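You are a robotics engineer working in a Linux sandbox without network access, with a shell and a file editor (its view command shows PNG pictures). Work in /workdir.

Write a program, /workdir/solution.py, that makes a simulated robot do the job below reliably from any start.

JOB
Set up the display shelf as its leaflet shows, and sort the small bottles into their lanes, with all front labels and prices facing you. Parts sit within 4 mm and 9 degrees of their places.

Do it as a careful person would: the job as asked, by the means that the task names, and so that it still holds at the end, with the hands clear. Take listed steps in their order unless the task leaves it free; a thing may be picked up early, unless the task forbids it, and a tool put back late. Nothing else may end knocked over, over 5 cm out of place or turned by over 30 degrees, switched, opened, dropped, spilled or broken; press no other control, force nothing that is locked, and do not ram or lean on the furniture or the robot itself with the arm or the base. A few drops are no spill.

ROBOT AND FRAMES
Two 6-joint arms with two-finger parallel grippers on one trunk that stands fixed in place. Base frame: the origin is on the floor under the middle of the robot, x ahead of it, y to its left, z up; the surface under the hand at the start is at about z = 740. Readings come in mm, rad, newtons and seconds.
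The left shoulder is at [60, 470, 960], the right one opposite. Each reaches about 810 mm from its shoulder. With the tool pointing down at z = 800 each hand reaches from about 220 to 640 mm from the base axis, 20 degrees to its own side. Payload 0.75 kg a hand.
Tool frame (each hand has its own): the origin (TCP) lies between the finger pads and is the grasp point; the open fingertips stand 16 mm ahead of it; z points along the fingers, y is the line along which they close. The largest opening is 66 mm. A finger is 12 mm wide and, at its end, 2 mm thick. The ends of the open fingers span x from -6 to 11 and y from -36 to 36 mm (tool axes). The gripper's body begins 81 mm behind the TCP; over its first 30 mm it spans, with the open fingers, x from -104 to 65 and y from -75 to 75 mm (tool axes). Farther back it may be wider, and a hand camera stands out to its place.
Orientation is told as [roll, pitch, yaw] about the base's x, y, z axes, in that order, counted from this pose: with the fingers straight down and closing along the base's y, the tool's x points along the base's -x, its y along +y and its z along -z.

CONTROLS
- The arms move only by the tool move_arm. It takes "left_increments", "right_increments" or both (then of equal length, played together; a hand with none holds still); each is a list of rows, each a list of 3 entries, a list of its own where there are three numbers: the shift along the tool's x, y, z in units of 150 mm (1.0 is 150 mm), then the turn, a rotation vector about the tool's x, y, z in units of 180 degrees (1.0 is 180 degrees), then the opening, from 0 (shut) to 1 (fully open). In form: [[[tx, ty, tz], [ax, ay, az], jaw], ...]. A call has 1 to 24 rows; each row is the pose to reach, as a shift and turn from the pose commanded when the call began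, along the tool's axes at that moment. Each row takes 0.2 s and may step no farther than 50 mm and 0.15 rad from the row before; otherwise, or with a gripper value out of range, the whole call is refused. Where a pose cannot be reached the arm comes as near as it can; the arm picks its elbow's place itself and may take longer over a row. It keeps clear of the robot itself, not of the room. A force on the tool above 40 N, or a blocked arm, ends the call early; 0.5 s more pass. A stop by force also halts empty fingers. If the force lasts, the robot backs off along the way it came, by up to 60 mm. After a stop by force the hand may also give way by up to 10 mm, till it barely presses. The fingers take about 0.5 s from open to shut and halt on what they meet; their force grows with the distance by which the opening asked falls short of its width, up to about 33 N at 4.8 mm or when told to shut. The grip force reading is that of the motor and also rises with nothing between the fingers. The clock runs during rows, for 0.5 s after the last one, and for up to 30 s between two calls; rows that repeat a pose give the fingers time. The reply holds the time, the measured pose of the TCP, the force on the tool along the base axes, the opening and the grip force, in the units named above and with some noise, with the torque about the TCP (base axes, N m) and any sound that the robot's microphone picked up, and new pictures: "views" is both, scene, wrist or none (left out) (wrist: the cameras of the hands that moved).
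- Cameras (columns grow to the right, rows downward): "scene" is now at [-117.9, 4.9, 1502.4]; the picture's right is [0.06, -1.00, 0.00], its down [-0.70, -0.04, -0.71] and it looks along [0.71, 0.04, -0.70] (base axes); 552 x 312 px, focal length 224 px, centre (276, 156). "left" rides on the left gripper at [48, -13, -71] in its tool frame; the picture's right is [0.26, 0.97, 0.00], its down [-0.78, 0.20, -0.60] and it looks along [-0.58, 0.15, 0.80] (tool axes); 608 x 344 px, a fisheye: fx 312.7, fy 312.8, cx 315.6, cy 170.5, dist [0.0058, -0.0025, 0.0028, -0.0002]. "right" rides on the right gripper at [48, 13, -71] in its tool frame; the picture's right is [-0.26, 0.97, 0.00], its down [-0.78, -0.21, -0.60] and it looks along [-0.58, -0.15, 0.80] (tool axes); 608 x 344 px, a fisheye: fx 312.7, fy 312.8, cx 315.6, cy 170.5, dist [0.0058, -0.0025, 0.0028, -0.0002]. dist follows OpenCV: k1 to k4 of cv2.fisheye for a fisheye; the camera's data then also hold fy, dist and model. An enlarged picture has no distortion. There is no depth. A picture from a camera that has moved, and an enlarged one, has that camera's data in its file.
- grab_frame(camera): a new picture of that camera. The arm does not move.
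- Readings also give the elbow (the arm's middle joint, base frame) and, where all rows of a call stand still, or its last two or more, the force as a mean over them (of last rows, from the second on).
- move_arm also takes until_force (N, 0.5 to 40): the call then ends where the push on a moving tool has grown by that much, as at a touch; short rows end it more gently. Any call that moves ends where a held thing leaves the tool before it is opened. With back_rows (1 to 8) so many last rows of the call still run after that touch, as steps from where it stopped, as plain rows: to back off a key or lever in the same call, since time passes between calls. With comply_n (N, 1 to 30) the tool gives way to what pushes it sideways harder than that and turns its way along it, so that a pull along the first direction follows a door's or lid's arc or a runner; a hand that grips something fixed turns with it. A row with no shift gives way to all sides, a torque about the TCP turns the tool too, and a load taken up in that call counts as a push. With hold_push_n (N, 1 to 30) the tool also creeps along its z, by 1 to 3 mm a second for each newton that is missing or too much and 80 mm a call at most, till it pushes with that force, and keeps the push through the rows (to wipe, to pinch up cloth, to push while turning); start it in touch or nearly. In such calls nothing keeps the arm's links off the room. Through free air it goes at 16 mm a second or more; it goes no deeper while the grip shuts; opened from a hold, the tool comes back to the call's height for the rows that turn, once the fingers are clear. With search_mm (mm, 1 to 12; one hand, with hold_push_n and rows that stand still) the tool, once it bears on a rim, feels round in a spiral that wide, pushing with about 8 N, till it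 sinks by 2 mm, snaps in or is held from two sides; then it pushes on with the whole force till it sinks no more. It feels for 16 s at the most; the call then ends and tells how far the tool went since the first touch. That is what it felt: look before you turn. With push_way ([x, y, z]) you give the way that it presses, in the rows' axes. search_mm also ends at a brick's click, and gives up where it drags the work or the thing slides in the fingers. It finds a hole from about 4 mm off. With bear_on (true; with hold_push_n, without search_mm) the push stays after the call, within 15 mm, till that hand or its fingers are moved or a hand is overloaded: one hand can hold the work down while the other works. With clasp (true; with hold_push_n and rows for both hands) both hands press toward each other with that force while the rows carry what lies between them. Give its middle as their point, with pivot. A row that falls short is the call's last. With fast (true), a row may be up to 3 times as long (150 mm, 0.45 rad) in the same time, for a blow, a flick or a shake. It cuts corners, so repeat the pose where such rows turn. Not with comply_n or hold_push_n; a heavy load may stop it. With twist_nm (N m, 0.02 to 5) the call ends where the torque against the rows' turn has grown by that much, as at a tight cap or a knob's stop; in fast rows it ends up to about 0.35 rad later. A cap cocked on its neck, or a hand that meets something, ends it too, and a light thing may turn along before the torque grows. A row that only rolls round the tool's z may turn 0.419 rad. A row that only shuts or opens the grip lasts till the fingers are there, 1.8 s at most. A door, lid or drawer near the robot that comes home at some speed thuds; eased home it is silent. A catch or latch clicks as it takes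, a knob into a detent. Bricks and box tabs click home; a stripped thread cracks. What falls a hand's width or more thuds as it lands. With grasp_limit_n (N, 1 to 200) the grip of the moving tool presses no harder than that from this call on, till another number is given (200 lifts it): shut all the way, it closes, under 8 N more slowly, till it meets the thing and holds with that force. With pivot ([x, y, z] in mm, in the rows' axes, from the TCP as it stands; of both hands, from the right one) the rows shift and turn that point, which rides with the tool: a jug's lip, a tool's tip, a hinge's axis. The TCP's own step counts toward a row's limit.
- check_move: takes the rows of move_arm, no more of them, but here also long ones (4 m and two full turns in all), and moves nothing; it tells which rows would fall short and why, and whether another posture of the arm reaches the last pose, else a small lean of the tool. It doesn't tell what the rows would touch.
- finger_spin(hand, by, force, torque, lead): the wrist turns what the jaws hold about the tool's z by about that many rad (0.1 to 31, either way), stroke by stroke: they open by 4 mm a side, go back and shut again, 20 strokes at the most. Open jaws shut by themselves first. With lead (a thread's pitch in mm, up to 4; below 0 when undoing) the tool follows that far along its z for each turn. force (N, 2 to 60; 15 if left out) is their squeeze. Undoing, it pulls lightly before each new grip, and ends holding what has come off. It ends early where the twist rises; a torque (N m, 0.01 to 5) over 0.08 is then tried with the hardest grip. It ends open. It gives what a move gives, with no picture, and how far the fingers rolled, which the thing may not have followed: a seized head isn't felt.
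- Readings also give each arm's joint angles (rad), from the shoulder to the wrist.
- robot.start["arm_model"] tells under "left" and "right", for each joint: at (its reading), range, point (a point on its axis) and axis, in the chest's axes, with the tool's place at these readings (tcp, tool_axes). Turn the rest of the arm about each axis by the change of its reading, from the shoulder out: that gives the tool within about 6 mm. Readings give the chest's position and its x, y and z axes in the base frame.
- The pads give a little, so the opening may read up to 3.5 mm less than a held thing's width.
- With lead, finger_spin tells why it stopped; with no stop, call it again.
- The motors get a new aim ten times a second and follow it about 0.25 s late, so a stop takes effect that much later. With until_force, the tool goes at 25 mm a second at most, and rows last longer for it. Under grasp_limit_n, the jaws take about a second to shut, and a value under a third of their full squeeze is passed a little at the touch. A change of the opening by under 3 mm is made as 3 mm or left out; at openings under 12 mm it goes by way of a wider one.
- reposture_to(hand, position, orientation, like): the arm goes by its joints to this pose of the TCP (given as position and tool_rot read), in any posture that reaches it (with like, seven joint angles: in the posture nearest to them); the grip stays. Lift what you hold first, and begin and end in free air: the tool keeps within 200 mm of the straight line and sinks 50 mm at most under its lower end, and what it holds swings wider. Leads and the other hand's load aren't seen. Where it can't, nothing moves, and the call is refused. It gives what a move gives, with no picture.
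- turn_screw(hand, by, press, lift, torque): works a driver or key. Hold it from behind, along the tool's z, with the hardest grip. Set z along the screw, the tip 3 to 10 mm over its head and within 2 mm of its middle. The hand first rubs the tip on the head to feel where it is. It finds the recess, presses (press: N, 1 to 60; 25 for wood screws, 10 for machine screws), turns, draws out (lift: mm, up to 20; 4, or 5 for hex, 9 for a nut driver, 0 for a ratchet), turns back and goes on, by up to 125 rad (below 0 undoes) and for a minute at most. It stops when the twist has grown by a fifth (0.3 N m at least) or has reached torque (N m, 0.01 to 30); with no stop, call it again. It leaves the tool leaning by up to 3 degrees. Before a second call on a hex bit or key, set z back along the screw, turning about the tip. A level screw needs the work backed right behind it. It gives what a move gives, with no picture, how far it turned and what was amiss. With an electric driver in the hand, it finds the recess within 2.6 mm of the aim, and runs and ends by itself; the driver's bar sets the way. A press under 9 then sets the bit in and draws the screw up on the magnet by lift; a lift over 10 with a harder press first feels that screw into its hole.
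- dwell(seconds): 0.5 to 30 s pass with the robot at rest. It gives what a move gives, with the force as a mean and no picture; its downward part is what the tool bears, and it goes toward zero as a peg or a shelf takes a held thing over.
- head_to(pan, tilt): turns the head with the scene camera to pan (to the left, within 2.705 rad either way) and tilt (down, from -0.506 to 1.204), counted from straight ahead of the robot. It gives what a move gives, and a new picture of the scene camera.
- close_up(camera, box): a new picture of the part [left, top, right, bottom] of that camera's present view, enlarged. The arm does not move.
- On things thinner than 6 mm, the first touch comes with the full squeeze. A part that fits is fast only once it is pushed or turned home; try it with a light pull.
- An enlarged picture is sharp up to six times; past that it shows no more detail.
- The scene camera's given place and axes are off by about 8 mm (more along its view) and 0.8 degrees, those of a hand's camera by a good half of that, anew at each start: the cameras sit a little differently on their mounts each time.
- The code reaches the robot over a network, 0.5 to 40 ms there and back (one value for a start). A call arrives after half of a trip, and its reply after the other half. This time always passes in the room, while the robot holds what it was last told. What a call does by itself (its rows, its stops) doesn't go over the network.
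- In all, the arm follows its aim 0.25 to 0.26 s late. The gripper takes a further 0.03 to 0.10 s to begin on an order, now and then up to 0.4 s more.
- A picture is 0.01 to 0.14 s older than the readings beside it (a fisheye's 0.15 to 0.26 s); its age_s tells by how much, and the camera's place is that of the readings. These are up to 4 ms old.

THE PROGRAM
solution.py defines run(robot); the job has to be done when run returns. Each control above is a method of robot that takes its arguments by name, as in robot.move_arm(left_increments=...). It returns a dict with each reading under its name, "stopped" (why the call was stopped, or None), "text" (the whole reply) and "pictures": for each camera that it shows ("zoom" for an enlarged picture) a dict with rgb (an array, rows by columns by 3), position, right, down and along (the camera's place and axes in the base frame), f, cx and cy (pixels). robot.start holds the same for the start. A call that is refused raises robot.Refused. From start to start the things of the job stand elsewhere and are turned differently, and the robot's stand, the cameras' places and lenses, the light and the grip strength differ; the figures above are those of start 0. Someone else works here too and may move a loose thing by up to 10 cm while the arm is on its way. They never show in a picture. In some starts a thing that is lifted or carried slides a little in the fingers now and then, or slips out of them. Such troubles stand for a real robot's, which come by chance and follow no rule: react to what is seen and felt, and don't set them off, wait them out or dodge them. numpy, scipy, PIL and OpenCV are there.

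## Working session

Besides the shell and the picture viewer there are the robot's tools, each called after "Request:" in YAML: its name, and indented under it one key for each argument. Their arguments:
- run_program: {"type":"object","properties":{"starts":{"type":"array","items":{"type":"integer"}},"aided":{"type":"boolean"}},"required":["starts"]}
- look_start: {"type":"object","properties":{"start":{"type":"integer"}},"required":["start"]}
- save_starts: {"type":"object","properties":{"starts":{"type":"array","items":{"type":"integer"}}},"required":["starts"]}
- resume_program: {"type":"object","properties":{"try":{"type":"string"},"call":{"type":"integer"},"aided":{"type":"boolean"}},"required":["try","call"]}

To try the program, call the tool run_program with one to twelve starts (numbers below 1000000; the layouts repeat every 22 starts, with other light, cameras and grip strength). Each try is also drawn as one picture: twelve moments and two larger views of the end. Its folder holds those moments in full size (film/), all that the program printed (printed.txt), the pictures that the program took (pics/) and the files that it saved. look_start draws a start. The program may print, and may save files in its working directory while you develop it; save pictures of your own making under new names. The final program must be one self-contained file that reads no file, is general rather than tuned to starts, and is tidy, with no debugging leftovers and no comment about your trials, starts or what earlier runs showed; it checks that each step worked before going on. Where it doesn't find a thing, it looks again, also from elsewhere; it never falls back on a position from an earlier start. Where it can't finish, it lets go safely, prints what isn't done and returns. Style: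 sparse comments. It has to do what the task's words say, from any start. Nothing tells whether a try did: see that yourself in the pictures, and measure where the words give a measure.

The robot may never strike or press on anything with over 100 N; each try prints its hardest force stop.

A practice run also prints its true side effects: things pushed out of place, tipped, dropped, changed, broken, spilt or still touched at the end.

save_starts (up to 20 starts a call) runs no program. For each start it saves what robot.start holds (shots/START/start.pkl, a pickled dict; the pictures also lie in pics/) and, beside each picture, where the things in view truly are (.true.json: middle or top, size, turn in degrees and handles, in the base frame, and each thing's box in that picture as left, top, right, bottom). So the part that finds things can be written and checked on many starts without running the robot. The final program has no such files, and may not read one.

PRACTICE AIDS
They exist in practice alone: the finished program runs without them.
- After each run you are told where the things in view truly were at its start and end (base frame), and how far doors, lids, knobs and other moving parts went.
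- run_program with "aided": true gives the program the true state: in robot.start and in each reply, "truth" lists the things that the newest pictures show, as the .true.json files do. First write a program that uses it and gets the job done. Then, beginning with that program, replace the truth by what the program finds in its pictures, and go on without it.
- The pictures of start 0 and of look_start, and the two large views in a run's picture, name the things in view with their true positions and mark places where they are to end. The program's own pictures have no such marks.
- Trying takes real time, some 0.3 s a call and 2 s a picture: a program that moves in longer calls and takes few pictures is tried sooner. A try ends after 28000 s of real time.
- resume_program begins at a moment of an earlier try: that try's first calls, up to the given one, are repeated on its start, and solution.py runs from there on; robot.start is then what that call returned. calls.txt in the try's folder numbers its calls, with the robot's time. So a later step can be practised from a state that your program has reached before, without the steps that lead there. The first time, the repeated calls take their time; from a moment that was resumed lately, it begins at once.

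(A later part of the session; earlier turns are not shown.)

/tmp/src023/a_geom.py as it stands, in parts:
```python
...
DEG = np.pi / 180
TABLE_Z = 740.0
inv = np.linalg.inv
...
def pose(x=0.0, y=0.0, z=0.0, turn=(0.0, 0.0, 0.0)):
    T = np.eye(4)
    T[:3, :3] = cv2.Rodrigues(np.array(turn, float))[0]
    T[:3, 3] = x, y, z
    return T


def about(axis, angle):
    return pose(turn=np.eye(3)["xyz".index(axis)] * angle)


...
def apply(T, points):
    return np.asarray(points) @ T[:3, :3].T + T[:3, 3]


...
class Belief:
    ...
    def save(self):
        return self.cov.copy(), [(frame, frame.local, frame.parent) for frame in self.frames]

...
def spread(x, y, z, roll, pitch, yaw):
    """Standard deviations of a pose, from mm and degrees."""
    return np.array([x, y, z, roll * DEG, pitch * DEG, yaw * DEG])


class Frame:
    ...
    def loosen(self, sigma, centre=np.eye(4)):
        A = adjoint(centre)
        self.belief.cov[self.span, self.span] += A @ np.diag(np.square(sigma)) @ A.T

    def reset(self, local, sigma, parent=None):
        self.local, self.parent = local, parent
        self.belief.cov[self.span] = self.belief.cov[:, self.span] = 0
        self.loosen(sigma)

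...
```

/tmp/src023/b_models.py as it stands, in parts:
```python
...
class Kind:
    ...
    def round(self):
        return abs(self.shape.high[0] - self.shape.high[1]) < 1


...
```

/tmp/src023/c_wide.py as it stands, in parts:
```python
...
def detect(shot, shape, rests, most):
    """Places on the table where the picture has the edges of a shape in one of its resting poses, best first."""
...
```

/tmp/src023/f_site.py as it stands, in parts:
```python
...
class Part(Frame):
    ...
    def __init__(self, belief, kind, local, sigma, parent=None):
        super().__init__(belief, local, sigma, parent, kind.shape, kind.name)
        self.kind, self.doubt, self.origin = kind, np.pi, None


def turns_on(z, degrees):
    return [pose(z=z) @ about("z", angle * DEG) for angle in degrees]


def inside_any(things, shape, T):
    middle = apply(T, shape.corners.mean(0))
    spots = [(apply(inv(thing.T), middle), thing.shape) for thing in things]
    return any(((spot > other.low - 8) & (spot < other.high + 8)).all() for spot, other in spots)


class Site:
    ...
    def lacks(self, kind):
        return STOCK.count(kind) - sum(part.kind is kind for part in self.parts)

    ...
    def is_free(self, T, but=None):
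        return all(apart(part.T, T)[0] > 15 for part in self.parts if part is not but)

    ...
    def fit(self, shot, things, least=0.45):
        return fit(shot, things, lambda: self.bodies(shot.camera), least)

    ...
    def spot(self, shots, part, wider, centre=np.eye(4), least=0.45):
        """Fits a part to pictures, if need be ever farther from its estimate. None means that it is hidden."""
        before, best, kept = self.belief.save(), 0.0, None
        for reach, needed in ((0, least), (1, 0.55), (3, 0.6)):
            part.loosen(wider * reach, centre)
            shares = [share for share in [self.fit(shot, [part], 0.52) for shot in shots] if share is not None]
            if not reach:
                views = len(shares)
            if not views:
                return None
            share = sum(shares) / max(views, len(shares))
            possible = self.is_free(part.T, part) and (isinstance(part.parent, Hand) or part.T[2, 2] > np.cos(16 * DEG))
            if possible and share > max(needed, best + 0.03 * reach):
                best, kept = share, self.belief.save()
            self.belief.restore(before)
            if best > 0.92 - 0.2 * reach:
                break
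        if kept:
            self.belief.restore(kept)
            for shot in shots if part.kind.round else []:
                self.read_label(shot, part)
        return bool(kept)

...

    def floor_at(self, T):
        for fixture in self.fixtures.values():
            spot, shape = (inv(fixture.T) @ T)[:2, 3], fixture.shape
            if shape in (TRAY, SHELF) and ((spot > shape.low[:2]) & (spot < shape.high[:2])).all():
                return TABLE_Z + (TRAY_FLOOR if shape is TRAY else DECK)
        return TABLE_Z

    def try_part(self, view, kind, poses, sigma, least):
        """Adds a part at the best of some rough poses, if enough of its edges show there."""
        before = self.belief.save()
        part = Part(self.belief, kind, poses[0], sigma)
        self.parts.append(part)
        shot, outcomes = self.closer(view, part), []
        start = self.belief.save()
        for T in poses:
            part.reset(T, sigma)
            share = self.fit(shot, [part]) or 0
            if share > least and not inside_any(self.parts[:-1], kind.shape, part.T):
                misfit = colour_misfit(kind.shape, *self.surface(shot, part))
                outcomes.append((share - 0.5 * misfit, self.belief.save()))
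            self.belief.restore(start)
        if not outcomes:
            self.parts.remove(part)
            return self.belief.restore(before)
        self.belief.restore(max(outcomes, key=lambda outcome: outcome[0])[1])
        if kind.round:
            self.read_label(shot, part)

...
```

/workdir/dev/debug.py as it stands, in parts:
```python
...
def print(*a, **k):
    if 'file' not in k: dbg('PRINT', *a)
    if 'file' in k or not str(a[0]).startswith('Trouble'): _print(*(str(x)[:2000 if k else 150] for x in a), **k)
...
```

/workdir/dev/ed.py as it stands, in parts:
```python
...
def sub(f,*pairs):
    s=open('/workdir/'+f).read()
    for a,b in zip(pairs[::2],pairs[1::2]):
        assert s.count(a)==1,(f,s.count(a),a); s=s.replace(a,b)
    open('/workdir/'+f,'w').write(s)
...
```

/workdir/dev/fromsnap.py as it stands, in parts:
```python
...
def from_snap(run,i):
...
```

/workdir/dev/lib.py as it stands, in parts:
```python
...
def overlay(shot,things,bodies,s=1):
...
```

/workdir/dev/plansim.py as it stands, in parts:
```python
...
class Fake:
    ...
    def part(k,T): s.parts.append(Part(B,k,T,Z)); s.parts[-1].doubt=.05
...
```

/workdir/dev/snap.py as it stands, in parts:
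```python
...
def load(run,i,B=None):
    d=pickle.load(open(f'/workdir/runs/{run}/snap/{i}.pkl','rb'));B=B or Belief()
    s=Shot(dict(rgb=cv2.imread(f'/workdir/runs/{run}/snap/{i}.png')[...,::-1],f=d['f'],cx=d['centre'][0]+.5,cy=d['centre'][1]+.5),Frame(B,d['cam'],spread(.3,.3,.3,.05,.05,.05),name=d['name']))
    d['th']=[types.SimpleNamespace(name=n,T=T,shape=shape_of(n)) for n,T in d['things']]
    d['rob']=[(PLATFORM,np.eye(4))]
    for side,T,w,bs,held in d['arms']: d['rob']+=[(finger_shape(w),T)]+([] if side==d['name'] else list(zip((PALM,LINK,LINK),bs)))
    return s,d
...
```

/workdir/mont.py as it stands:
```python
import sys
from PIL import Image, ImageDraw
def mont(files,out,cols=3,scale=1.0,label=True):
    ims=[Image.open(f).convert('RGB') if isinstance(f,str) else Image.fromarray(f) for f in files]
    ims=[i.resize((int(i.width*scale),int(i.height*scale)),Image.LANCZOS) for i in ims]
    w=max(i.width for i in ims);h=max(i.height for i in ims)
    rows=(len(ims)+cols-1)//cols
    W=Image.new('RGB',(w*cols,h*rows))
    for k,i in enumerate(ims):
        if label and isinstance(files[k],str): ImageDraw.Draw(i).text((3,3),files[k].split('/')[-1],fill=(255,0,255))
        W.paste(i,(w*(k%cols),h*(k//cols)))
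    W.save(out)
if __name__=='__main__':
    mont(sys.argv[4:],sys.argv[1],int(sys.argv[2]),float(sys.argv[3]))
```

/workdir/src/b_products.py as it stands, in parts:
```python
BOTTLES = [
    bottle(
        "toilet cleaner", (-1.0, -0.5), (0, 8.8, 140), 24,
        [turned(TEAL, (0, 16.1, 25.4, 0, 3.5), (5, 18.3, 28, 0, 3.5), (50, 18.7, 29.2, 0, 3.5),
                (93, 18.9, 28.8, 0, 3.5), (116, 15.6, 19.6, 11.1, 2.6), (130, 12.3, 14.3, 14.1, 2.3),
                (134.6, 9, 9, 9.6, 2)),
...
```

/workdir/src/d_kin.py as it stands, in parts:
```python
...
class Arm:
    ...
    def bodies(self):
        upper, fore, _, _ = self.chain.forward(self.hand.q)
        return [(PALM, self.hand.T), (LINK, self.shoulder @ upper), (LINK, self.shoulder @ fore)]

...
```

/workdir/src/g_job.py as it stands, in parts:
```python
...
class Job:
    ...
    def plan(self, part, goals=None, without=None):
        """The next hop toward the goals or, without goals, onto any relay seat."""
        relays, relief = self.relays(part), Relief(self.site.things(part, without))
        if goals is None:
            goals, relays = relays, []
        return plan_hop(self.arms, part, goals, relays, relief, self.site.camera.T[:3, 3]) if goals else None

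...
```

```bash
cd /workdir; cat src/c_vision.py; cat dev/fromsnap.py; cat dev/ed.py; cat dev/snap.py
```

```text
# ---------------------------------------------------------------- fitting models to pictures

def log_colour(rgb):
    return np.log(rgb + np.float32(14))


class Shot:
    """An enlarged picture, and the frame of the camera that took it."""

    def __init__(self, picture, camera):
        self.rgb = np.asarray(picture["rgb"], np.float32)
        self.f, self.centre = picture["f"], np.array([picture["cx"], picture["cy"]]) - 0.5
        self.size = np.array(self.rgb.shape[1::-1])
        self.camera, self.smooth = camera, cv2.GaussianBlur(self.rgb, (0, 0), 0.7)

    def pixels(self, points):
        return points[..., :2] / np.maximum(points[..., 2:], 1.0) * self.f + self.centre

    def inside(self, pixels, margin=3):
        return ((pixels > margin) & (pixels < self.size - 1 - margin)).all(-1)

    def colours(self, pixels, image=None):
        image, flat = self.rgb if image is None else image, np.float32(pixels).reshape(1, -1, 2)
        found = [cv2.remap(image, flat[:, first:first + 30000], None, cv2.INTER_LINEAR, borderMode=cv2.BORDER_REPLICATE)
                 for first in range(0, flat.shape[1], 30000)]
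        return np.hstack(found).reshape(*pixels.shape[:-1], 3)

    def cast(self, pixels, bodies):
        """What the models show at these pixels: depth, colour (nan if unknown) and the body's index."""
        eye = self.camera.T
        rays = np.c_[(pixels - self.centre) / self.f, np.ones(len(pixels))]
        depth = (TABLE_Z - 3 - eye[2, 3]) / np.minimum(rays @ eye[2, :3], -0.01)
        on_table = (np.abs(apply(eye, rays * depth[:, None])[:, :2] - (470, 60)) < (310, 540)).all(1)
        colour = np.where(on_table[:, None], np.array(WOOD, float), np.nan)
        owner = np.full(len(pixels), -1)
        u, v = pixels.T
        for index, (shape, T) in enumerate(bodies):
            seen = inv(eye) @ T
            boxes = apply(seen, shape.boxes)
            flat = self.pixels(boxes)
            low, high = flat.min(1), flat.max(1)
            near = boxes[..., 2].min(1) < 1
            low[near], high[near] = -1e5, 1e5
            shown = np.flatnonzero((boxes[..., 2].max(1) > 1) & (high > 0).all(1) & (low < self.size).all(1))
            origin = inv(seen)[:3, 3]
            for k in shown:
                at = np.flatnonzero((u > low[k, 0]) & (u < high[k, 0]) & (v > low[k, 1]) & (v < high[k, 1]))
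                if not len(at):
                    continue
                normals, offsets, paint = shape.solids[k]
                slope = rays[at] @ (seen[:3, :3] @ normals.T) + 1e-12
                reach = (offsets - normals @ origin) / slope
                entries = np.where(slope < 0, reach, -1e9)
                entry = entries.max(1)
                hit = (entry < np.where(slope > 0, reach, 1e9).min(1)) & (entry > 12) & (entry < depth[at])
                at = at[hit]
                depth[at], owner[at] = entry[hit], index
                colour[at] = np.nan if paint is None else paint
                if shape.patches:
                    colour[at] = shape.printed(origin + rays[at] @ seen[:3, :3] * depth[at, None], paint)
                rise = (normals @ T[2, :3])[entries[hit].argmax(1)]
                colour[at] *= (0.64 + np.maximum(0.36 * rise, 0.2 * rise))[:, None]
        return depth, colour, owner

    def surface(self, bodies):
        """Points of the first body, in its own axes, that show clear of its outline, and their log colours."""
        shape, T = bodies[0]
        seen = inv(self.camera.T) @ T
        box = self.pixels(apply(seen, shape.corners)).clip(0, self.size - 1)
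        step, scale = np.ptp(box, axis=0).max() / 120 + 0.01, self.f / norm(seen[:3, 3])
        grid = np.stack(np.meshgrid(*(np.arange(a, b + step, step) for a, b in zip(box.min(0), box.max(0)))), -1)
        depth, _, owner = (a.reshape(*grid.shape[:2], -1) for a in self.cast(grid.reshape(-1, 2), bodies))
        shown = distance_transform_edt(np.pad(owner[..., 0] == 0, 1))[1:-1, 1:-1] * step > 2 * scale
        points = apply(inv(seen), np.dstack([(grid - self.centre) / self.f * depth, depth]))
        colours = self.colours(grid, cv2.GaussianBlur(self.rgb, (0, 0), max(0.6 * scale, 0.5)))
        return points[shown], log_colour(colours[shown])


class Outline:
    """Points on the visible edges of some bodies, with the change of colour expected across each."""

    def __init__(self, shot, targets, bodies, gap=5.0, most=900):
        self.shot, self.bodies, parts = shot, bodies, []
        self.shades = np.unique(np.float32([-1, 1]) * min(shape.shading for shape, _ in targets))[:, None, None]
        for index, (shape, T) in enumerate(targets):
            seen = inv(shot.camera.T) @ T
            ends, faces = apply(seen, shape.edges[:, :2]), shape.edges[:, 2:] @ seen[:3, :3].T
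            facing = (faces * ends.mean(1, keepdims=True)).sum(2) < 0
            ends = ends[((facing[:, 0] != facing[:, 1]) | (shape.creases & facing[:, 0])) & (ends[..., 2].max(1) > 15)]
            length = np.minimum(norm(np.diff(shot.pixels(ends), axis=1)[:, 0], axis=1), 900)
            count = np.where(length > 2 * gap, 2 * (length / 2 / gap) ** 0.7, length / gap)
            count = np.diff(np.floor(np.r_[0, np.cumsum(count)])).astype(int)
            edge = np.repeat(np.arange(len(ends)), count)
            share = (np.arange(len(edge)) - (np.cumsum(count) - count)[edge] + 0.7) / (count[edge] + 0.4)
            along = ends[edge, 1] - ends[edge, 0]
            parts.append(np.c_[ends[edge, 0] + along * share[:, None], unit(along), np.full(len(edge), index)])
        rows = np.vstack(parts)
        rows = rows[(rows[:, 2] > 15) & shot.inside(shot.pixels(rows[:, :3]))]
        rows = rows[np.random.default_rng(0).permutation(len(rows))[:3 * most]]
        self.points, self.target = rows[:, :3], rows[:, 6].astype(int)
        self.pixels = shot.pixels(self.points)
        self.normals = unit(shot.pixels(self.points + rows[:, 3:6]) - self.pixels) @ [[0, 1], [-1, 0]]
        self.change, nearest = self.expected(0.8, slice(None))
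        depth = self.points[:, 2]
        keep = np.flatnonzero((norm(self.change, axis=1) > 0.22) & (nearest > depth - 5 - 6 * depth / shot.f))[:most]
        for field in ("points", "target", "pixels", "normals", "change"):
            setattr(self, field, getattr(self, field)[keep])

    def expected(self, width, some):
        pixels, sides = np.tile(self.pixels[some], (2, 1)), np.vstack([self.normals[some], -self.normals[some]])
        depth, colour, _ = self.shot.cast(pixels + sides * width, self.bodies)
        unknown = np.isnan(colour[:, 0])
        if unknown.any():
            colour[unknown] = self.shot.colours((pixels + sides * (width + 8))[unknown], self.shot.smooth)
        tone = log_colour(colour).reshape(2, -1, 3)
        return (tone[0] - tone[1]) * ~unknown.reshape(2, -1, 1).all(0), depth.reshape(2, -1).min(0)

    def motion(self, twists):
        """The points' shifts in the camera's axes for each direction of the state."""
        own = twists[self.target]
        return own[:, :3] + np.cross(own[:, 3:], self.points[:, :, None], axis=1)

    def across(self, motion):
        """The same, as pixels across the edges."""
        rays = self.points[:, :2] / self.points[:, 2:]
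        flat = (motion[:, :2] - rays[:, :, None] * motion[:, 2:]) * (self.shot.f / self.points[:, 2, None, None])
        return (flat * self.normals[:, :, None]).sum(1)

    def search(self, motion):
        """Coarse-to-fine random search of the prior; gives some good, distinct states."""
        rng, some = np.random.default_rng(1), slice(0, 260)
        across = self.across(motion)
        power = across.T @ across / len(across)
        width = np.clip(np.sqrt(np.trace(power)) / 2.5, 1.5, 20)
        states = rng.normal(size=(2500 if width > 3 else 600, len(power))) * 1.2
        states[0] = 0
        tone = log_colour(self.shot.rgb)
        points, motion = self.points[some].astype(np.float32), motion[some].astype(np.float32)
        while True:
            image = cv2.GaussianBlur(tone, (0, 0), width * 0.5)
            change = self.expected(width, some)[0] if width > 1.5 else self.change[some]
            gauge = (change / (norm(change, axis=1, keepdims=True) ** 2 + 0.1)).astype(np.float32)
            side = self.normals[some] * width
            scatter = np.linalg.cholesky(inv(2 * np.eye(len(power)) + power / (0.6 * width) ** 2))
            for scale in (1.0, 0.6, 0.6):
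                shifts = (states.astype(np.float32) @ motion.reshape(-1, len(power)).T).reshape(len(states), -1, 3)
                pixels = self.shot.pixels(points + shifts)
                step = self.shot.colours(pixels + side, image) - self.shot.colours(pixels - side, image)
                match = np.tanh(2 * np.einsum("knc,nc->kn", step, gauge)).sum(1)
                score = match / max((norm(change, axis=1) > 0.2).sum(), 30) - 0.003 * (states ** 2).sum(1)
                best = distinct(states[np.argsort(-score)[:200]], power, 0.5 * width, 24)
                parents = best[(len(best) * rng.random(500) ** 2).astype(int)]
                states = np.vstack([best, parents + scale * rng.normal(size=parents.shape) @ scatter.T])
            if width <= 1.5:
                return distinct(best, power, 1.5, 4)
            width = max(width / 2, 1.5)

    def measure(self, pixels, reach):
        """The offset across each edge, from these pixels to the picture's edge, and how clear that is."""
        steps = np.arange(-reach - 2, reach + 2.01, 0.5)
        strip = self.shot.colours(pixels[:, None] + self.normals[:, None] * steps[:, None], self.shot.smooth)
        changes = self.change + self.shades
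        lines = (strip * (unit(changes) / (strip.mean(1) + 14))[:, :, None]).sum(3)
        slope = (lines[..., 4:] - lines[..., :-4]).max(0)
        left, mid, right = slope[:, :-2], slope[:, 1:-1], slope[:, 2:]
        clarity = np.clip((mid - 0.025) / (0.22 * norm(changes, axis=2).min(0).clip(0.22, 1.5)[:, None]), 0, None)
        merit = np.where((mid >= left) & (mid > right), clarity / (1 + clarity), 0)
        merit *= np.exp(-0.5 * (steps[3:-3] / reach) ** 2)
        at = np.arange(len(pixels)), merit.argmax(1)
        fine = 0.25 * (right[at] - left[at]) / np.maximum(2 * mid[at] - left[at] - right[at], 1e-6)
        weight = np.minimum(clarity[at], 1) * (merit[at] > 0.15) * self.shot.inside(pixels)
        return steps[3:-3][at[1]] + np.clip(fine, -0.25, 0.25), weight

    def refine(self, motion, state, prior, slack, reaches):
        """Robust least squares from a state; gives it, its information and each point's agreement."""
        across = self.across(motion)
        noise = np.hypot(0.35, slack[self.target] * self.shot.f / self.points[:, 2])
        worth = np.minimum(40 / np.bincount(self.target)[self.target], 0.35) / noise ** 2
        for reach in reaches:
            offset, weight = self.measure(self.shot.pixels(self.points + motion @ state), reach)
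            aim = offset + across @ state
            for tolerance in (reach, reach / 2, reach / 4):
                agree = weight / (1 + ((aim - across @ state) / np.maximum(tolerance, 2 * noise)) ** 2) ** 2
                weighted = across.T * agree * worth
                information = np.eye(len(state)) + weighted @ across
                state = np.linalg.solve(information, weighted @ aim + prior)
        return state, information, weight * np.exp(-0.5 * ((aim - across @ state) / (0.6 + 1.5 * noise)) ** 2)


def distinct(states, power, gap, most):
    spots = states @ np.linalg.cholesky(power + 1e-9 * np.eye(len(power)))
    free, chosen = np.ones(len(states), bool), []
    while free.any() and len(chosen) < most:
        chosen.append(free.argmax())
        free &= norm(spots - spots[chosen[-1]], axis=1) > gap
    return states[chosen]


def fit(shot, things, bodies, least):
    """Fits things to a picture and, if that share of their edges agrees, takes it into the estimate.

    bodies() lists all that may show. Gives the share that agrees, less a toll for a surprising fit,
    or None if too little is in view.
    """
    belief, camera = shot.camera.belief, shot.camera
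    scale = np.array([1, 1, 1, 200, 200, 200])[:, None]
    rows = np.array([adjoint(inv(camera.T)) @ (thing.jacobian() - camera.jacobian()) for thing in things])
    basis = belief.basis(np.vstack(rows * scale))
    twists, slack = rows @ basis, np.array([thing.shape.slack for thing in things])
    before = [frame.local for frame in belief.frames]
    total, share = np.zeros(basis.shape[1]), None
    for lap in range(3):
        outline = Outline(shot, [(thing.shape, thing.T) for thing in things], bodies())
        if len(outline.points) < 14 or not len(total):
            share = None
            break
        motion = outline.motion(twists)
        starts = [0 * total] + ([] if lap else list(outline.search(motion)))
        tries = [outline.refine(motion, start, -total, slack, (3, 2) if lap else (4, 2.5)) for start in starts]
        step, information, agree = max(tries, key=lambda t: t[2].mean() - 0.003 * ((t[0] + total) ** 2).sum())
        belief.shift(basis @ step)
        total, share = total + step, agree.mean()
        if lap and np.abs(outline.across(motion) @ step).mean() < 0.5:
            break
    if share is not None and share >= least:
        belief.cov -= basis @ (np.eye(len(total)) - inv(information)) @ basis.T
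    else:
        for frame, local in zip(belief.frames, before):
            frame.local = local
    return share and share - np.clip(0.003 * (total @ total - len(total)), 0, 0.15)


def unshaded(values, points, level=0.0):
    """Values at points of a surface, less their mean and their smooth trend; level keeps some of the mean."""
    trends = np.c_[np.ones(len(points)), (points - points.mean(0)) / 20]
    return values - values @ trends @ inv(trends.T @ trends + len(points) * np.diag([level, 0.1, 0.1, 0.1])) @ trends.T


def colour_misfit(shape, points, tone):
    low = points[:, 2] < 118
    if low.sum() < 30:
        return 0.3
    misses = tone[low] - log_colour(shape.printed(points[low], shape.lofts[0][1]))
    misses += (unshaded(misses.mean(1), points[low], 0.03) - misses.mean(1))[:, None]
    return np.log1p((misses ** 2).mean(1) / 0.1).mean()


def label_odds(shape, points, tone, turns):
    """How likely each further turn of a round bottle is, by the lettering round it."""
    band = (points[:, 2] > shape.patches[0][2] + 2.5) & (points[:, 2] < shape.patches[0][3] - 3)
    points, cells = points[band], len(np.unique(points[band] // 5, axis=0))
    if cells < 15:
        return np.ones(len(turns))
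    seen = unshaded(tone[band].mean(1), points)
    wanted = [log_colour(shape.printed(apply(about("z", -turn), points), BLACK)).mean(1) for turn in turns]
    wanted = unshaded(np.array(wanted), points)
    gain = np.clip(wanted @ seen / ((wanted ** 2).sum(1) + 1e-9), 0.6, 1.4)
    misfits = ((seen - gain[:, None] * wanted) ** 2).mean(1) + 0.002
    return (misfits.min() / misfits) ** (cells / 6)
from plansim import *
def from_snap(run,i):
    st=pickle.load(open('/workdir/shots/0/start.pkl','rb')); job=Job(Fake(st)); s=job.site; B=s.belief; Z=np.zeros(6)
    d=pickle.load(open(f'/workdir/runs/{run}/snap/{i}.pkl','rb')); fr=[]
    for n,T in d['things']:
        if n in KINDS: s.parts.append(Part(B,KINDS[n],T,Z)); fr.append(s.parts[-1])
        else: s.fixtures[n]=Frame(B,T,Z,None,shape_of(n),n); fr.append(s.fixtures[n])
    for a,(side,T,w,_,held) in zip(s.arms,d['arms']):
        a.hand.q=d['q'][side][0]; a.hand.shape=finger_shape(w); a.width=w
        for _ in range(3): a.hand.pin(None,T,spread(.1,.1,.1,.02,.02,.02))
        if held is not None: p=a.held=fr[held]; p.origin=seat_under(p); p.reset(inv(a.hand.T)@p.T,Z,a.hand)
    s.order=[0,1,2,3]; s.bare=np.array(list(itertools.product(range(230,351,20),range(-300,301,20),[TABLE_Z])))
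    job.steps=job.leaflet_steps()
    for st in job.steps: st.part=next((p for p in s.parts if p.kind is st.kind and st.met_by(p,4,8)),None)
    return job
import sys
def sub(f,*pairs):
    s=open('/workdir/'+f).read()
    for a,b in zip(pairs[::2],pairs[1::2]):
        assert s.count(a)==1,(f,s.count(a),a); s=s.replace(a,b)
    open('/workdir/'+f,'w').write(s)
def cut(f,a,b,new):
    s=open('/workdir/'+f).read(); i=s.index(a); j=s.index(b,i+1) if b else len(s)
    open('/workdir/'+f,'w').write(s[:i]+new+s[j:])
from lib import *
KINDS={k.name:k for k in [DIVIDER,GUARD,*TICKETS,*BOTTLES]}
KINDS.update({k.name.split()[0]+' ticket':k for k in TICKETS})
def shape_of(n): return KINDS[n].shape if n in KINDS else stand_shape(*STANDS[n]) if n in STANDS else {'shelf':SHELF,'leaflet':LEAFLET}.get(n,TRAY)
def load(run,i,B=None):
    d=pickle.load(open(f'/workdir/runs/{run}/snap/{i}.pkl','rb'));B=B or Belief()
    s=Shot(dict(rgb=cv2.imread(f'/workdir/runs/{run}/snap/{i}.png')[...,::-1],f=d['f'],cx=d['centre'][0]+.5,cy=d['centre'][1]+.5),Frame(B,d['cam'],spread(.3,.3,.3,.05,.05,.05),name=d['name']))
    d['th']=[types.SimpleNamespace(name=n,T=T,shape=shape_of(n)) for n,T in d['things']]
    d['rob']=[(PLATFORM,np.eye(4))]
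    for side,T,w,bs,held in d['arms']: d['rob']+=[(finger_shape(w),T)]+([] if side==d['name'] else list(zip((PALM,LINK,LINK),bs)))
    return s,d
if __name__=='__main__':
    ims=[];sc=float(sys.argv[2])
    for a in sys.argv[3:]:
        s,d=load(sys.argv[1],int(a.rstrip('r')))
        ims.append(cv2.resize(s.rgb.astype(np.uint8),None,fx=sc,fy=sc,interpolation=cv2.INTER_AREA) if a[-1]=='r' else overlay(s,d['th'],[(t.shape,t.T) for t in d['th']]+d['rob'],sc))
    mont(ims,'/workdir/m.png',min(len(ims),max(1,int(1900/(608*sc)))))
```

```bash
cd /workdir; ls runs/023_start223/snap | grep -E '^10[0-9]{3}\.png'; ls runs/019_start168/snap 2>/dev/null| grep -E '^10[0-9]{3}\.png'; cd dev; python3 snap.py 023_start223 1 10540; cat lib.py | head -40; df -h /workdir | tail -1
```

```text
10011.png
10540.png
10573.png
10603.png
10633.png
10663.png
10699.png
10729.png
10011.png
10514.png
10542.png
10576.png
10611.png
10639.png
10667.png
10700.png
import os; os.environ["OMP_NUM_THREADS"]="1"; os.environ["OPENBLAS_NUM_THREADS"]="1"
import sys, glob, pickle, types, time
sys.path.insert(0,'/workdir')
for _f in sorted(glob.glob('/workdir/src/[a-y]_*.py')): exec(compile(open(_f).read(),_f,'exec'))
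from mont import mont
np.set_printoptions(suppress=True,precision=2,linewidth=170)
def reading(r,h):
    T=pose(*r[h+'_position']);T[:3,:3]=Rotation.from_euler('xyz',r[h+'_tool_rot']).as_matrix()@np.diag([-1.,1,-1]);return T
def campose(c):
    T=pose(*c['position']);T[:3,:3]=Rotation.from_matrix(np.array([c['right'],c['down'],c['along']]).T).as_matrix();return T
def six(T): return np.r_[T[:3,3],turn_of(T)/DEG]
def overlay(shot,things,bodies,s=1):
    shot.smooth=cv2.GaussianBlur(shot.rgb,(0,0),.7)
    im=cv2.resize(shot.rgb.astype(np.uint8),None,fx=s,fy=s,interpolation=cv2.INTER_CUBIC)
    o=Outline(shot,[(t.shape,t.T) for t in things],bodies,most=2000)
    if len(o.pixels):
        off,w=o.measure(o.pixels,3)
        for p,a,b in zip((o.pixels+.5)*s-.5,off,w):
            cv2.circle(im,(int(round(p[0])),int(round(p[1]))),1,(0,255,0) if b>.3 and abs(a)<1 else (255,255,0) if b>.3 else (255,0,255),-1)
    return im
/dev/vda        252G   13G   69G  16% /
```

View /workdir/m.png

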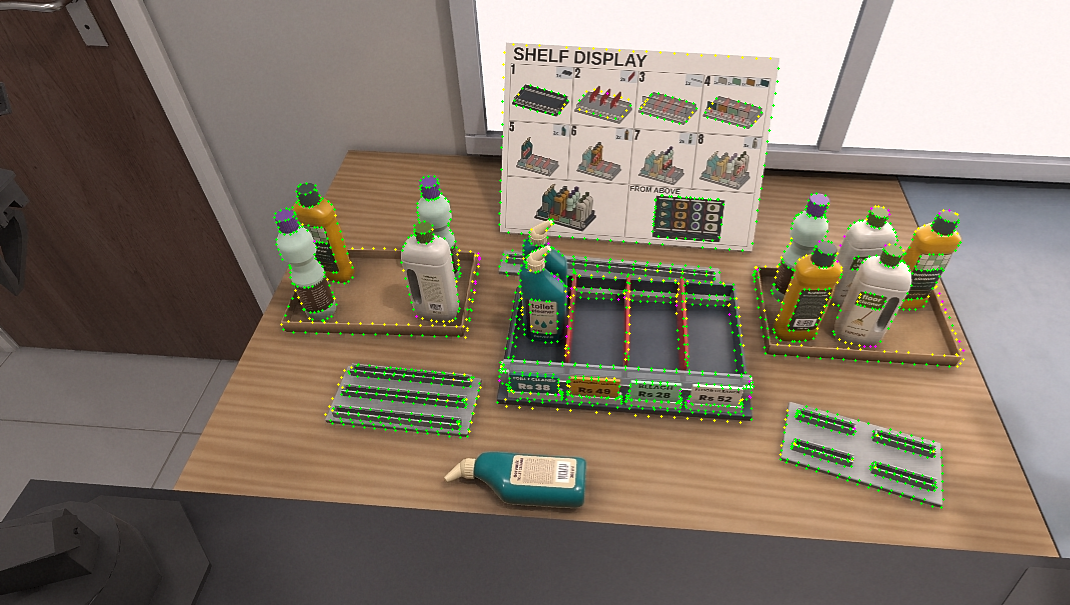

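```bash
cd /workdir/dev; cat > fall1.py <<'EOF'
from snap import *
def toppled(kind, leans, step=12):
    rests=[]
    for lean,heading in itertools.product(leans,range(0,360,step)):
        T=about("z",heading*DEG)@about("y",lean*DEG)@pose(z=-kind.shape.high[2]/2)
        rests.append(pose(z=TABLE_Z+2-apply(T,kind.shape.skin)[:,2].min())@T)
    return rests
for run,i in (('023_start223',10540),('019_start168',10514)):
    s,d=load(run,i)
    for kind in BOTTLES[:1]:
        t=time.process_time()
        f=detect(s,kind.shape,toppled(kind,(-90,90,-60,60,-30,30)),12)
        print(run,kind.name,'%.1f'%(time.process_time()-t))
        for sc,T in f: print('  %.2f'%sc,apply(T,(0,0,84)).round(),T[:3,2],T[2,0].round(2))
EOF
python3 fall1.py
```

```text
023_start223 toilet cleaner 12.5
  0.60 [265.  95. 761.] [-0.1   0.99  0.  ] 1.0
  0.47 [555.  95. 823.] [-0.46  0.2   0.87] -0.5
  0.44 [525. 100. 823.] [-0.4   0.29  0.87] 0.5
  0.42 [565.  85. 798.] [-0.7  -0.51  0.5 ] 0.87
  0.41 [590.  95. 798.] [-0.85 -0.18  0.5 ] -0.87
  0.41 [245. 105. 823.] [-0.25  0.43  0.87] 0.5
  0.41 [275.  95. 761.] [0.31 0.95 0.  ] -1.0
  0.41 [505.  85. 823.] [ 0.5  -0.    0.87] 0.5
  0.40 [250.  40. 798.] [-0.27 -0.82  0.5 ] -0.87
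  0.37 [535.  80. 823.] [ 0.49 -0.1   0.87] 0.5
  0.37 [545.  90. 823.] [-0.33 -0.37  0.87] -0.5
  0.36 [265.  95. 823.] [-0.33 -0.37  0.87] -0.5
019_start168 toilet cleaner 12.0
  0.45 [550. 195. 823.] [-0.49  0.1   0.87] -0.5
  0.43 [525. 195. 823.] [-0.4   0.29  0.87] 0.5
  0.41 [570. 180. 798.] [-0.7  -0.51  0.5 ] 0.87
  0.39 [500. 180. 823.] [0.5  0.   0.87] -0.5
  0.38 [225.  25. 823.] [-0.4   0.29  0.87] 0.5
  0.38 [560. 175. 798.] [ 0.85 -0.18  0.5 ] -0.87
  0.37 [585. 180. 823.] [-0.15 -0.48  0.87] 0.5
  0.35 [245.   5. 798.] [-0.85  0.18  0.5 ] -0.87
  0.34 [580. 185. 798.] [-0.85 -0.18  0.5 ] -0.87
  0.34 [565. 215. 761.] [0.81 0.59 0.  ] 1.0
  0.34 [545. 185. 823.] [-0.33 -0.37  0.87] -0.5
  0.33 [225.  35. 823.] [-0.49  0.1   0.87] 0.5
```

```bash
cd /workdir/dev; python3 snap.py 019_start168 0.8 10514r
```

```text
(no output)
```

View /workdir/m.png

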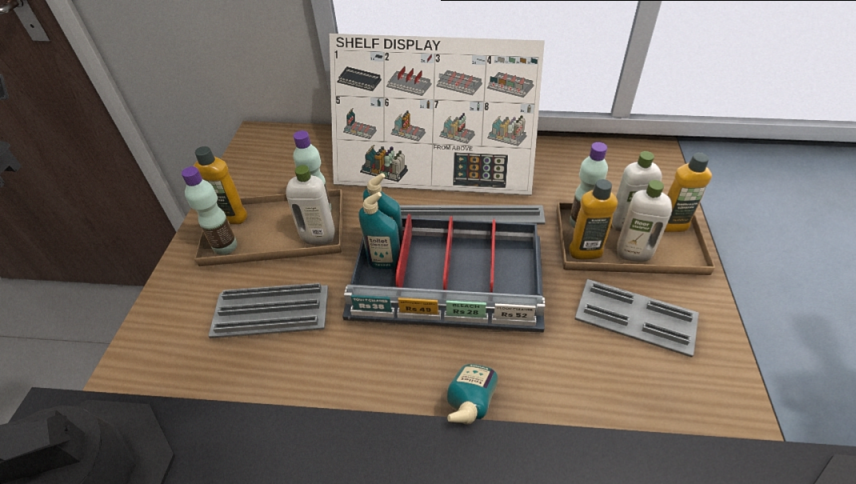

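```bash
cd /workdir/dev; python3 - <<'EOF'
from ed import *
sub('src/f_site.py',
'''        self.kind, self.doubt, self.origin = kind, np.pi, None
''','''        self.kind, self.doubt, self.origin = kind, np.pi, None

    @property
    def fallen(self):
        return not isinstance(self.parent, Hand) and self.T[2, 2] < np.cos(16 * DEG)
''',
'''        before, best, kept = self.belief.save(), 0.0, None
        for reach''','''        before, best, kept, fallen = self.belief.save(), 0.0, None, part.fallen
        for reach''',
'''            possible = self.is_free(part.T, part) and (isinstance(part.parent, Hand) or part.T[2, 2] > np.cos(16 * DEG))
            if possible and share''','''            if self.is_free(part.T, part) and (fallen or not part.fallen) and share''',
'''    def floor_at(self, T):''','''    def find_fallen(self, view, kind):
        """Searches for bottles of a kind that lie or lean."""
        middle, rests = pose(z=kind.shape.high[2] / 2), []
        for lean in (-90, -65, -42, -20, 20, 42, 65, 90):
            T = about("y", lean * DEG) @ inv(middle)
            rests += [turn @ T for turn in turns_on(TABLE_Z - apply(T, kind.shape.skin)[:, 2].min(), range(0, 360, 12))]
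        places = [T for _, T in detect(view, kind.shape, rests, 200) if not inside_any(self.parts, kind.shape, T)]
        for least, T in itertools.product((0.72, 0.62), places[:10]):
            if self.lacks(kind) and not inside_any(self.parts, kind.shape, T):
                poses = [T @ turn for turn in turns_on(0, (0,) if kind.round else range(0, 360, 90))]
                self.try_part(view, kind, poses, spread(9, 9, 9, 9, 9, 1 if kind.round else 20), least)

    def floor_at(self, T):''',
'''            part.reset(T, sigma)
            share = self.fit(shot, [part]) or 0
            if share > least and''','''            part.reset(T, 0 * sigma)
            part.loosen(sigma, pose(z=kind.shape.high[2] / 2))
            share = self.fit(shot, [part]) or 0
            if share > least and''')
EOF
cat fake2.py | head -50; cat plansim.py | head -40
```

```text
# offline survey from the snaps of runs
from fake import *
import lib
ST=pickle.load(open('/workdir/runs/012_start66/tiles.pkl','rb'))
def prep(run):
    p=f'/workdir/runs/{run}/'
    if os.path.exists(p+'tiles.pkl'): return True
    ids=sorted(int(f[:-4]) for f in os.listdir(p+'snap') if f.endswith('png') and int(f[:-4])>10000) if os.path.isdir(p+'snap') else []
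    if not ids or ids[0]>10020: return False
    n=ids[0]-10000
    D=[pickle.load(open(p+f'snap/{i}.pkl','rb')) for i in range(n-3,n+1)]; C=D[0]['cam']
    lens=dict(position=C[:3,3],right=C[:3,0],down=C[:3,1],along=C[:3,2],f=235.,cx=276.,cy=156.)
    tiles=[(cv2.imread(p+f'snap/{i}.png')[...,::-1],d['f'],d['centre']) for i,d in zip(range(n-3,n+1),D)]
    pickle.dump(dict(start=dict(ST['start'],truth=D[0]['truth']),lens=lens,last=ST['last'],tiles=tiles),open(p+'tiles.pkl','wb'))
    return True
L={}
_f=lib.fit
def fit(shot,things,bodies,least):
    r=_f(shot,things,bodies,least); L.setdefault(things[0].name,[]).append(int((r or 0)*100)); return r
lib.fit=fit
if __name__=='__main__':
  runs=sys.argv[1:]
  if runs[0] in '01': runs=list({r.split('start')[1]:r for r in sorted(os.listdir('/workdir/runs')) if r>=(runs+['012'])[1] and prep(r)}.values())[int(runs[0])::2]
  for run in runs:
    prep(run); L.clear(); r,site=site_of(run); t=time.time(); ok=site.search(site.overview()); E=[]
    for tr in r.start['truth']:
        p=min(site.parts,key=lambda p:norm(apply(p.T,(0,0,p.shape.high[2]/2))-tr['centre']))
        E.append(np.r_[apply(p.T,(0,0,p.shape.high[2]/2))-tr['centre'],((yaw_of(p.T)/DEG-tr['yaw'])%(180 if p.kind.reversible else 360)-90)*(not p.kind.round)])
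        if p.name not in tr['name']: print('WRONG',p.name,tr['name'])
    E=np.array(E).reshape(-1,4)
    print(run,ok,len(site.fixtures),{k.name for k in STOCK if site.lacks(k)} or '',site.order,len(E) and np.abs(E-np.median(E,0)).max(0).round(),' '.join('%s %s>%s'%(n[:3],'/'.join(map(str,L[n][:-1][:3])),L[n][-1]) for n in ['shelf','leaflet',*STANDS] if n in L),'%.0fs'%(time.time()-t),flush=True)
from snap import *
import lib
class Fake:
    def __init__(s,start): s.start=start
    def head_to(s,**k): return dict(pictures={})
def frame2(a,b):
    d=unit((a-b)[:2]); return pose(*b[:2],0)@about('z',np.arctan2(-d[0],d[1]))
_d=pickle.load(open('/workdir/runs/014_start5/snap/581.pkl','rb'))
_R=[(n,T) for n,T in _d['things'] if n in [b.name for b in BOTTLES] and T[1,3]<0]
_a=min(_R,key=lambda e:norm(e[1][:2,3]-(527,-119)))[1];_b=min(_R,key=lambda e:norm(e[1][:2,3]-(530,-207)))[1]
_R=[(n,inv(frame2(_a[:3,3],_b[:3,3]))@T) for n,T in _R]
import json
def build(n,off=(0,0)):
    st=pickle.load(open(f'/workdir/shots/{n}/start.pkl','rb')); job=Job(Fake(st)); s=job.site; B=s.belief
    tr=json.load(open(glob.glob(f'/workdir/shots/{n}/pics/*scene*.true.json')[0])); tr=tr if isinstance(tr,list) else tr['things']
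    P=[pose(*np.add(t['centre'][:2],off),TABLE_Z)@about('z',(t['yaw']+90)*DEG) for t in tr]; c=np.array([T[:3,3] for T in P]); Z=np.zeros(6)
    def fix(name,T,shape): s.fixtures[name]=Frame(B,T,Z,None,shape,name)
    def part(k,T): s.parts.append(Part(B,k,T,Z)); s.parts[-1].doubt=.05
    def at(p,T): T=T.copy();T[:3,3]=p;return T
    for name,T in (('divider stand',P[1]),('guard stand',P[3]),('ticket stand',at(c[4:8].mean(0),P[4]))): fix(name,T,stand_shape(*STANDS[name]))
    for k,T in zip(STOCK[:8],P): part(k,pose(z=STAND_FLOOR)@T)
    for t,T in zip(tr[8:14],P[8:14]): part([b for b in BOTTLES if b.name in t['name']][0],pose(z=4)@T)
    F=frame2(c[14],c[15])
    for nm,T in _R: part(KINDS[nm],F@T)
    L=at(c[8:14].mean(0),frame2(c[8],c[10])); R=at(np.r_[np.mean([p.T[:2,3] for p in s.parts[-6:]],0),TABLE_Z],F)
    fix('tray 1',L,TRAY);fix('tray 2',R,TRAY)
    x=408+45*(n in (0,12,15,18))+off[0]; y=(L[1,3]+R[1,3])/2-15
    fix('shelf',pose(x,y,TABLE_Z),SHELF); fix('leaflet',pose(x+290,c[3,1],TABLE_Z),LEAFLET)
    s.order=[0,1,2,3]; s.bare=np.array(list(itertools.product(range(230,351,20),range(-300,301,20),[TABLE_Z])))
    job.steps=job.leaflet_steps(); return job
def length(path): return sum(apart(a,b)[0]+130*apart(a,b)[1] for a,b in zip(path,path[1:]))
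def sim(n,upto=20,first=0,off=(0,0)):
    job=build(n,off); s=job.site; out=[]; t=time.process_time(); here={a:a.rest for a in s.arms}; tot=0
    for i,step in enumerate(job.steps[:upto]):
        w=''
        for k in range(4*(i>=first)):
            parts=[p for p in job.loose() if p.kind is step.kind]
            hop=job.choose(parts,both_ways(step.kind,[step.seat]))
            if not hop: w+='!!'; break
            a,p=hop.arm,hop.part
```

```bash
cd /workdir/dev; cat > fall1.py <<'EOF'
from fromsnap import *
_f=lib.fit; L=[]
def fit(shot,things,bodies,least):
    r=_f(shot,things,bodies,least); L.append(int((r or 0)*100)); return r
lib.fit=fit
ims=[]
for a in sys.argv[1:]:
    run,i,k=a.split(':'); i=int(i); kind=BOTTLES[int(k)]
    job=from_snap(run,i); s=job.site
    v,d=load(run,i,s.belief); t=time.process_time(); L.clear()
    s.find_fallen(v,kind); p=s.parts[-1]
    print(run,'%.1f'%(time.process_time()-t),s.lacks(kind),apply(p.T,(0,0,84)).round(),p.T[:3,2],p.T[2,0].round(2),L)
    ims.append(overlay(v,[p],s.bodies(v.camera))[150:,150:950])
    if not s.lacks(kind):
        h=job.plan(p); print(h and (h.arm.side,h.cost,(p.T@h.grasp)[:3,2]))
mont(ims,'/workdir/m.png',2)
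EOF
sed -i 's/    s.order=\[0,1,2,3\]; s.bare=np.array(list(itertools.product(range(230,351,20),range(-300,301,20),\[TABLE_Z\])))$/&/' fromsnap.py; python3 fall1.py 023_start223:10540:0 019_start168:10514:0
```

```text
023_start223 18.7 0 [269.  97. 759.] [ 0.01  1.   -0.04] 1.0 [88, 43, 56, 70]
None
019_start168 18.7 0 [224.   9. 811.] [-0.72  0.16  0.67] -0.74 [87, 50, 53, 49]
None
```

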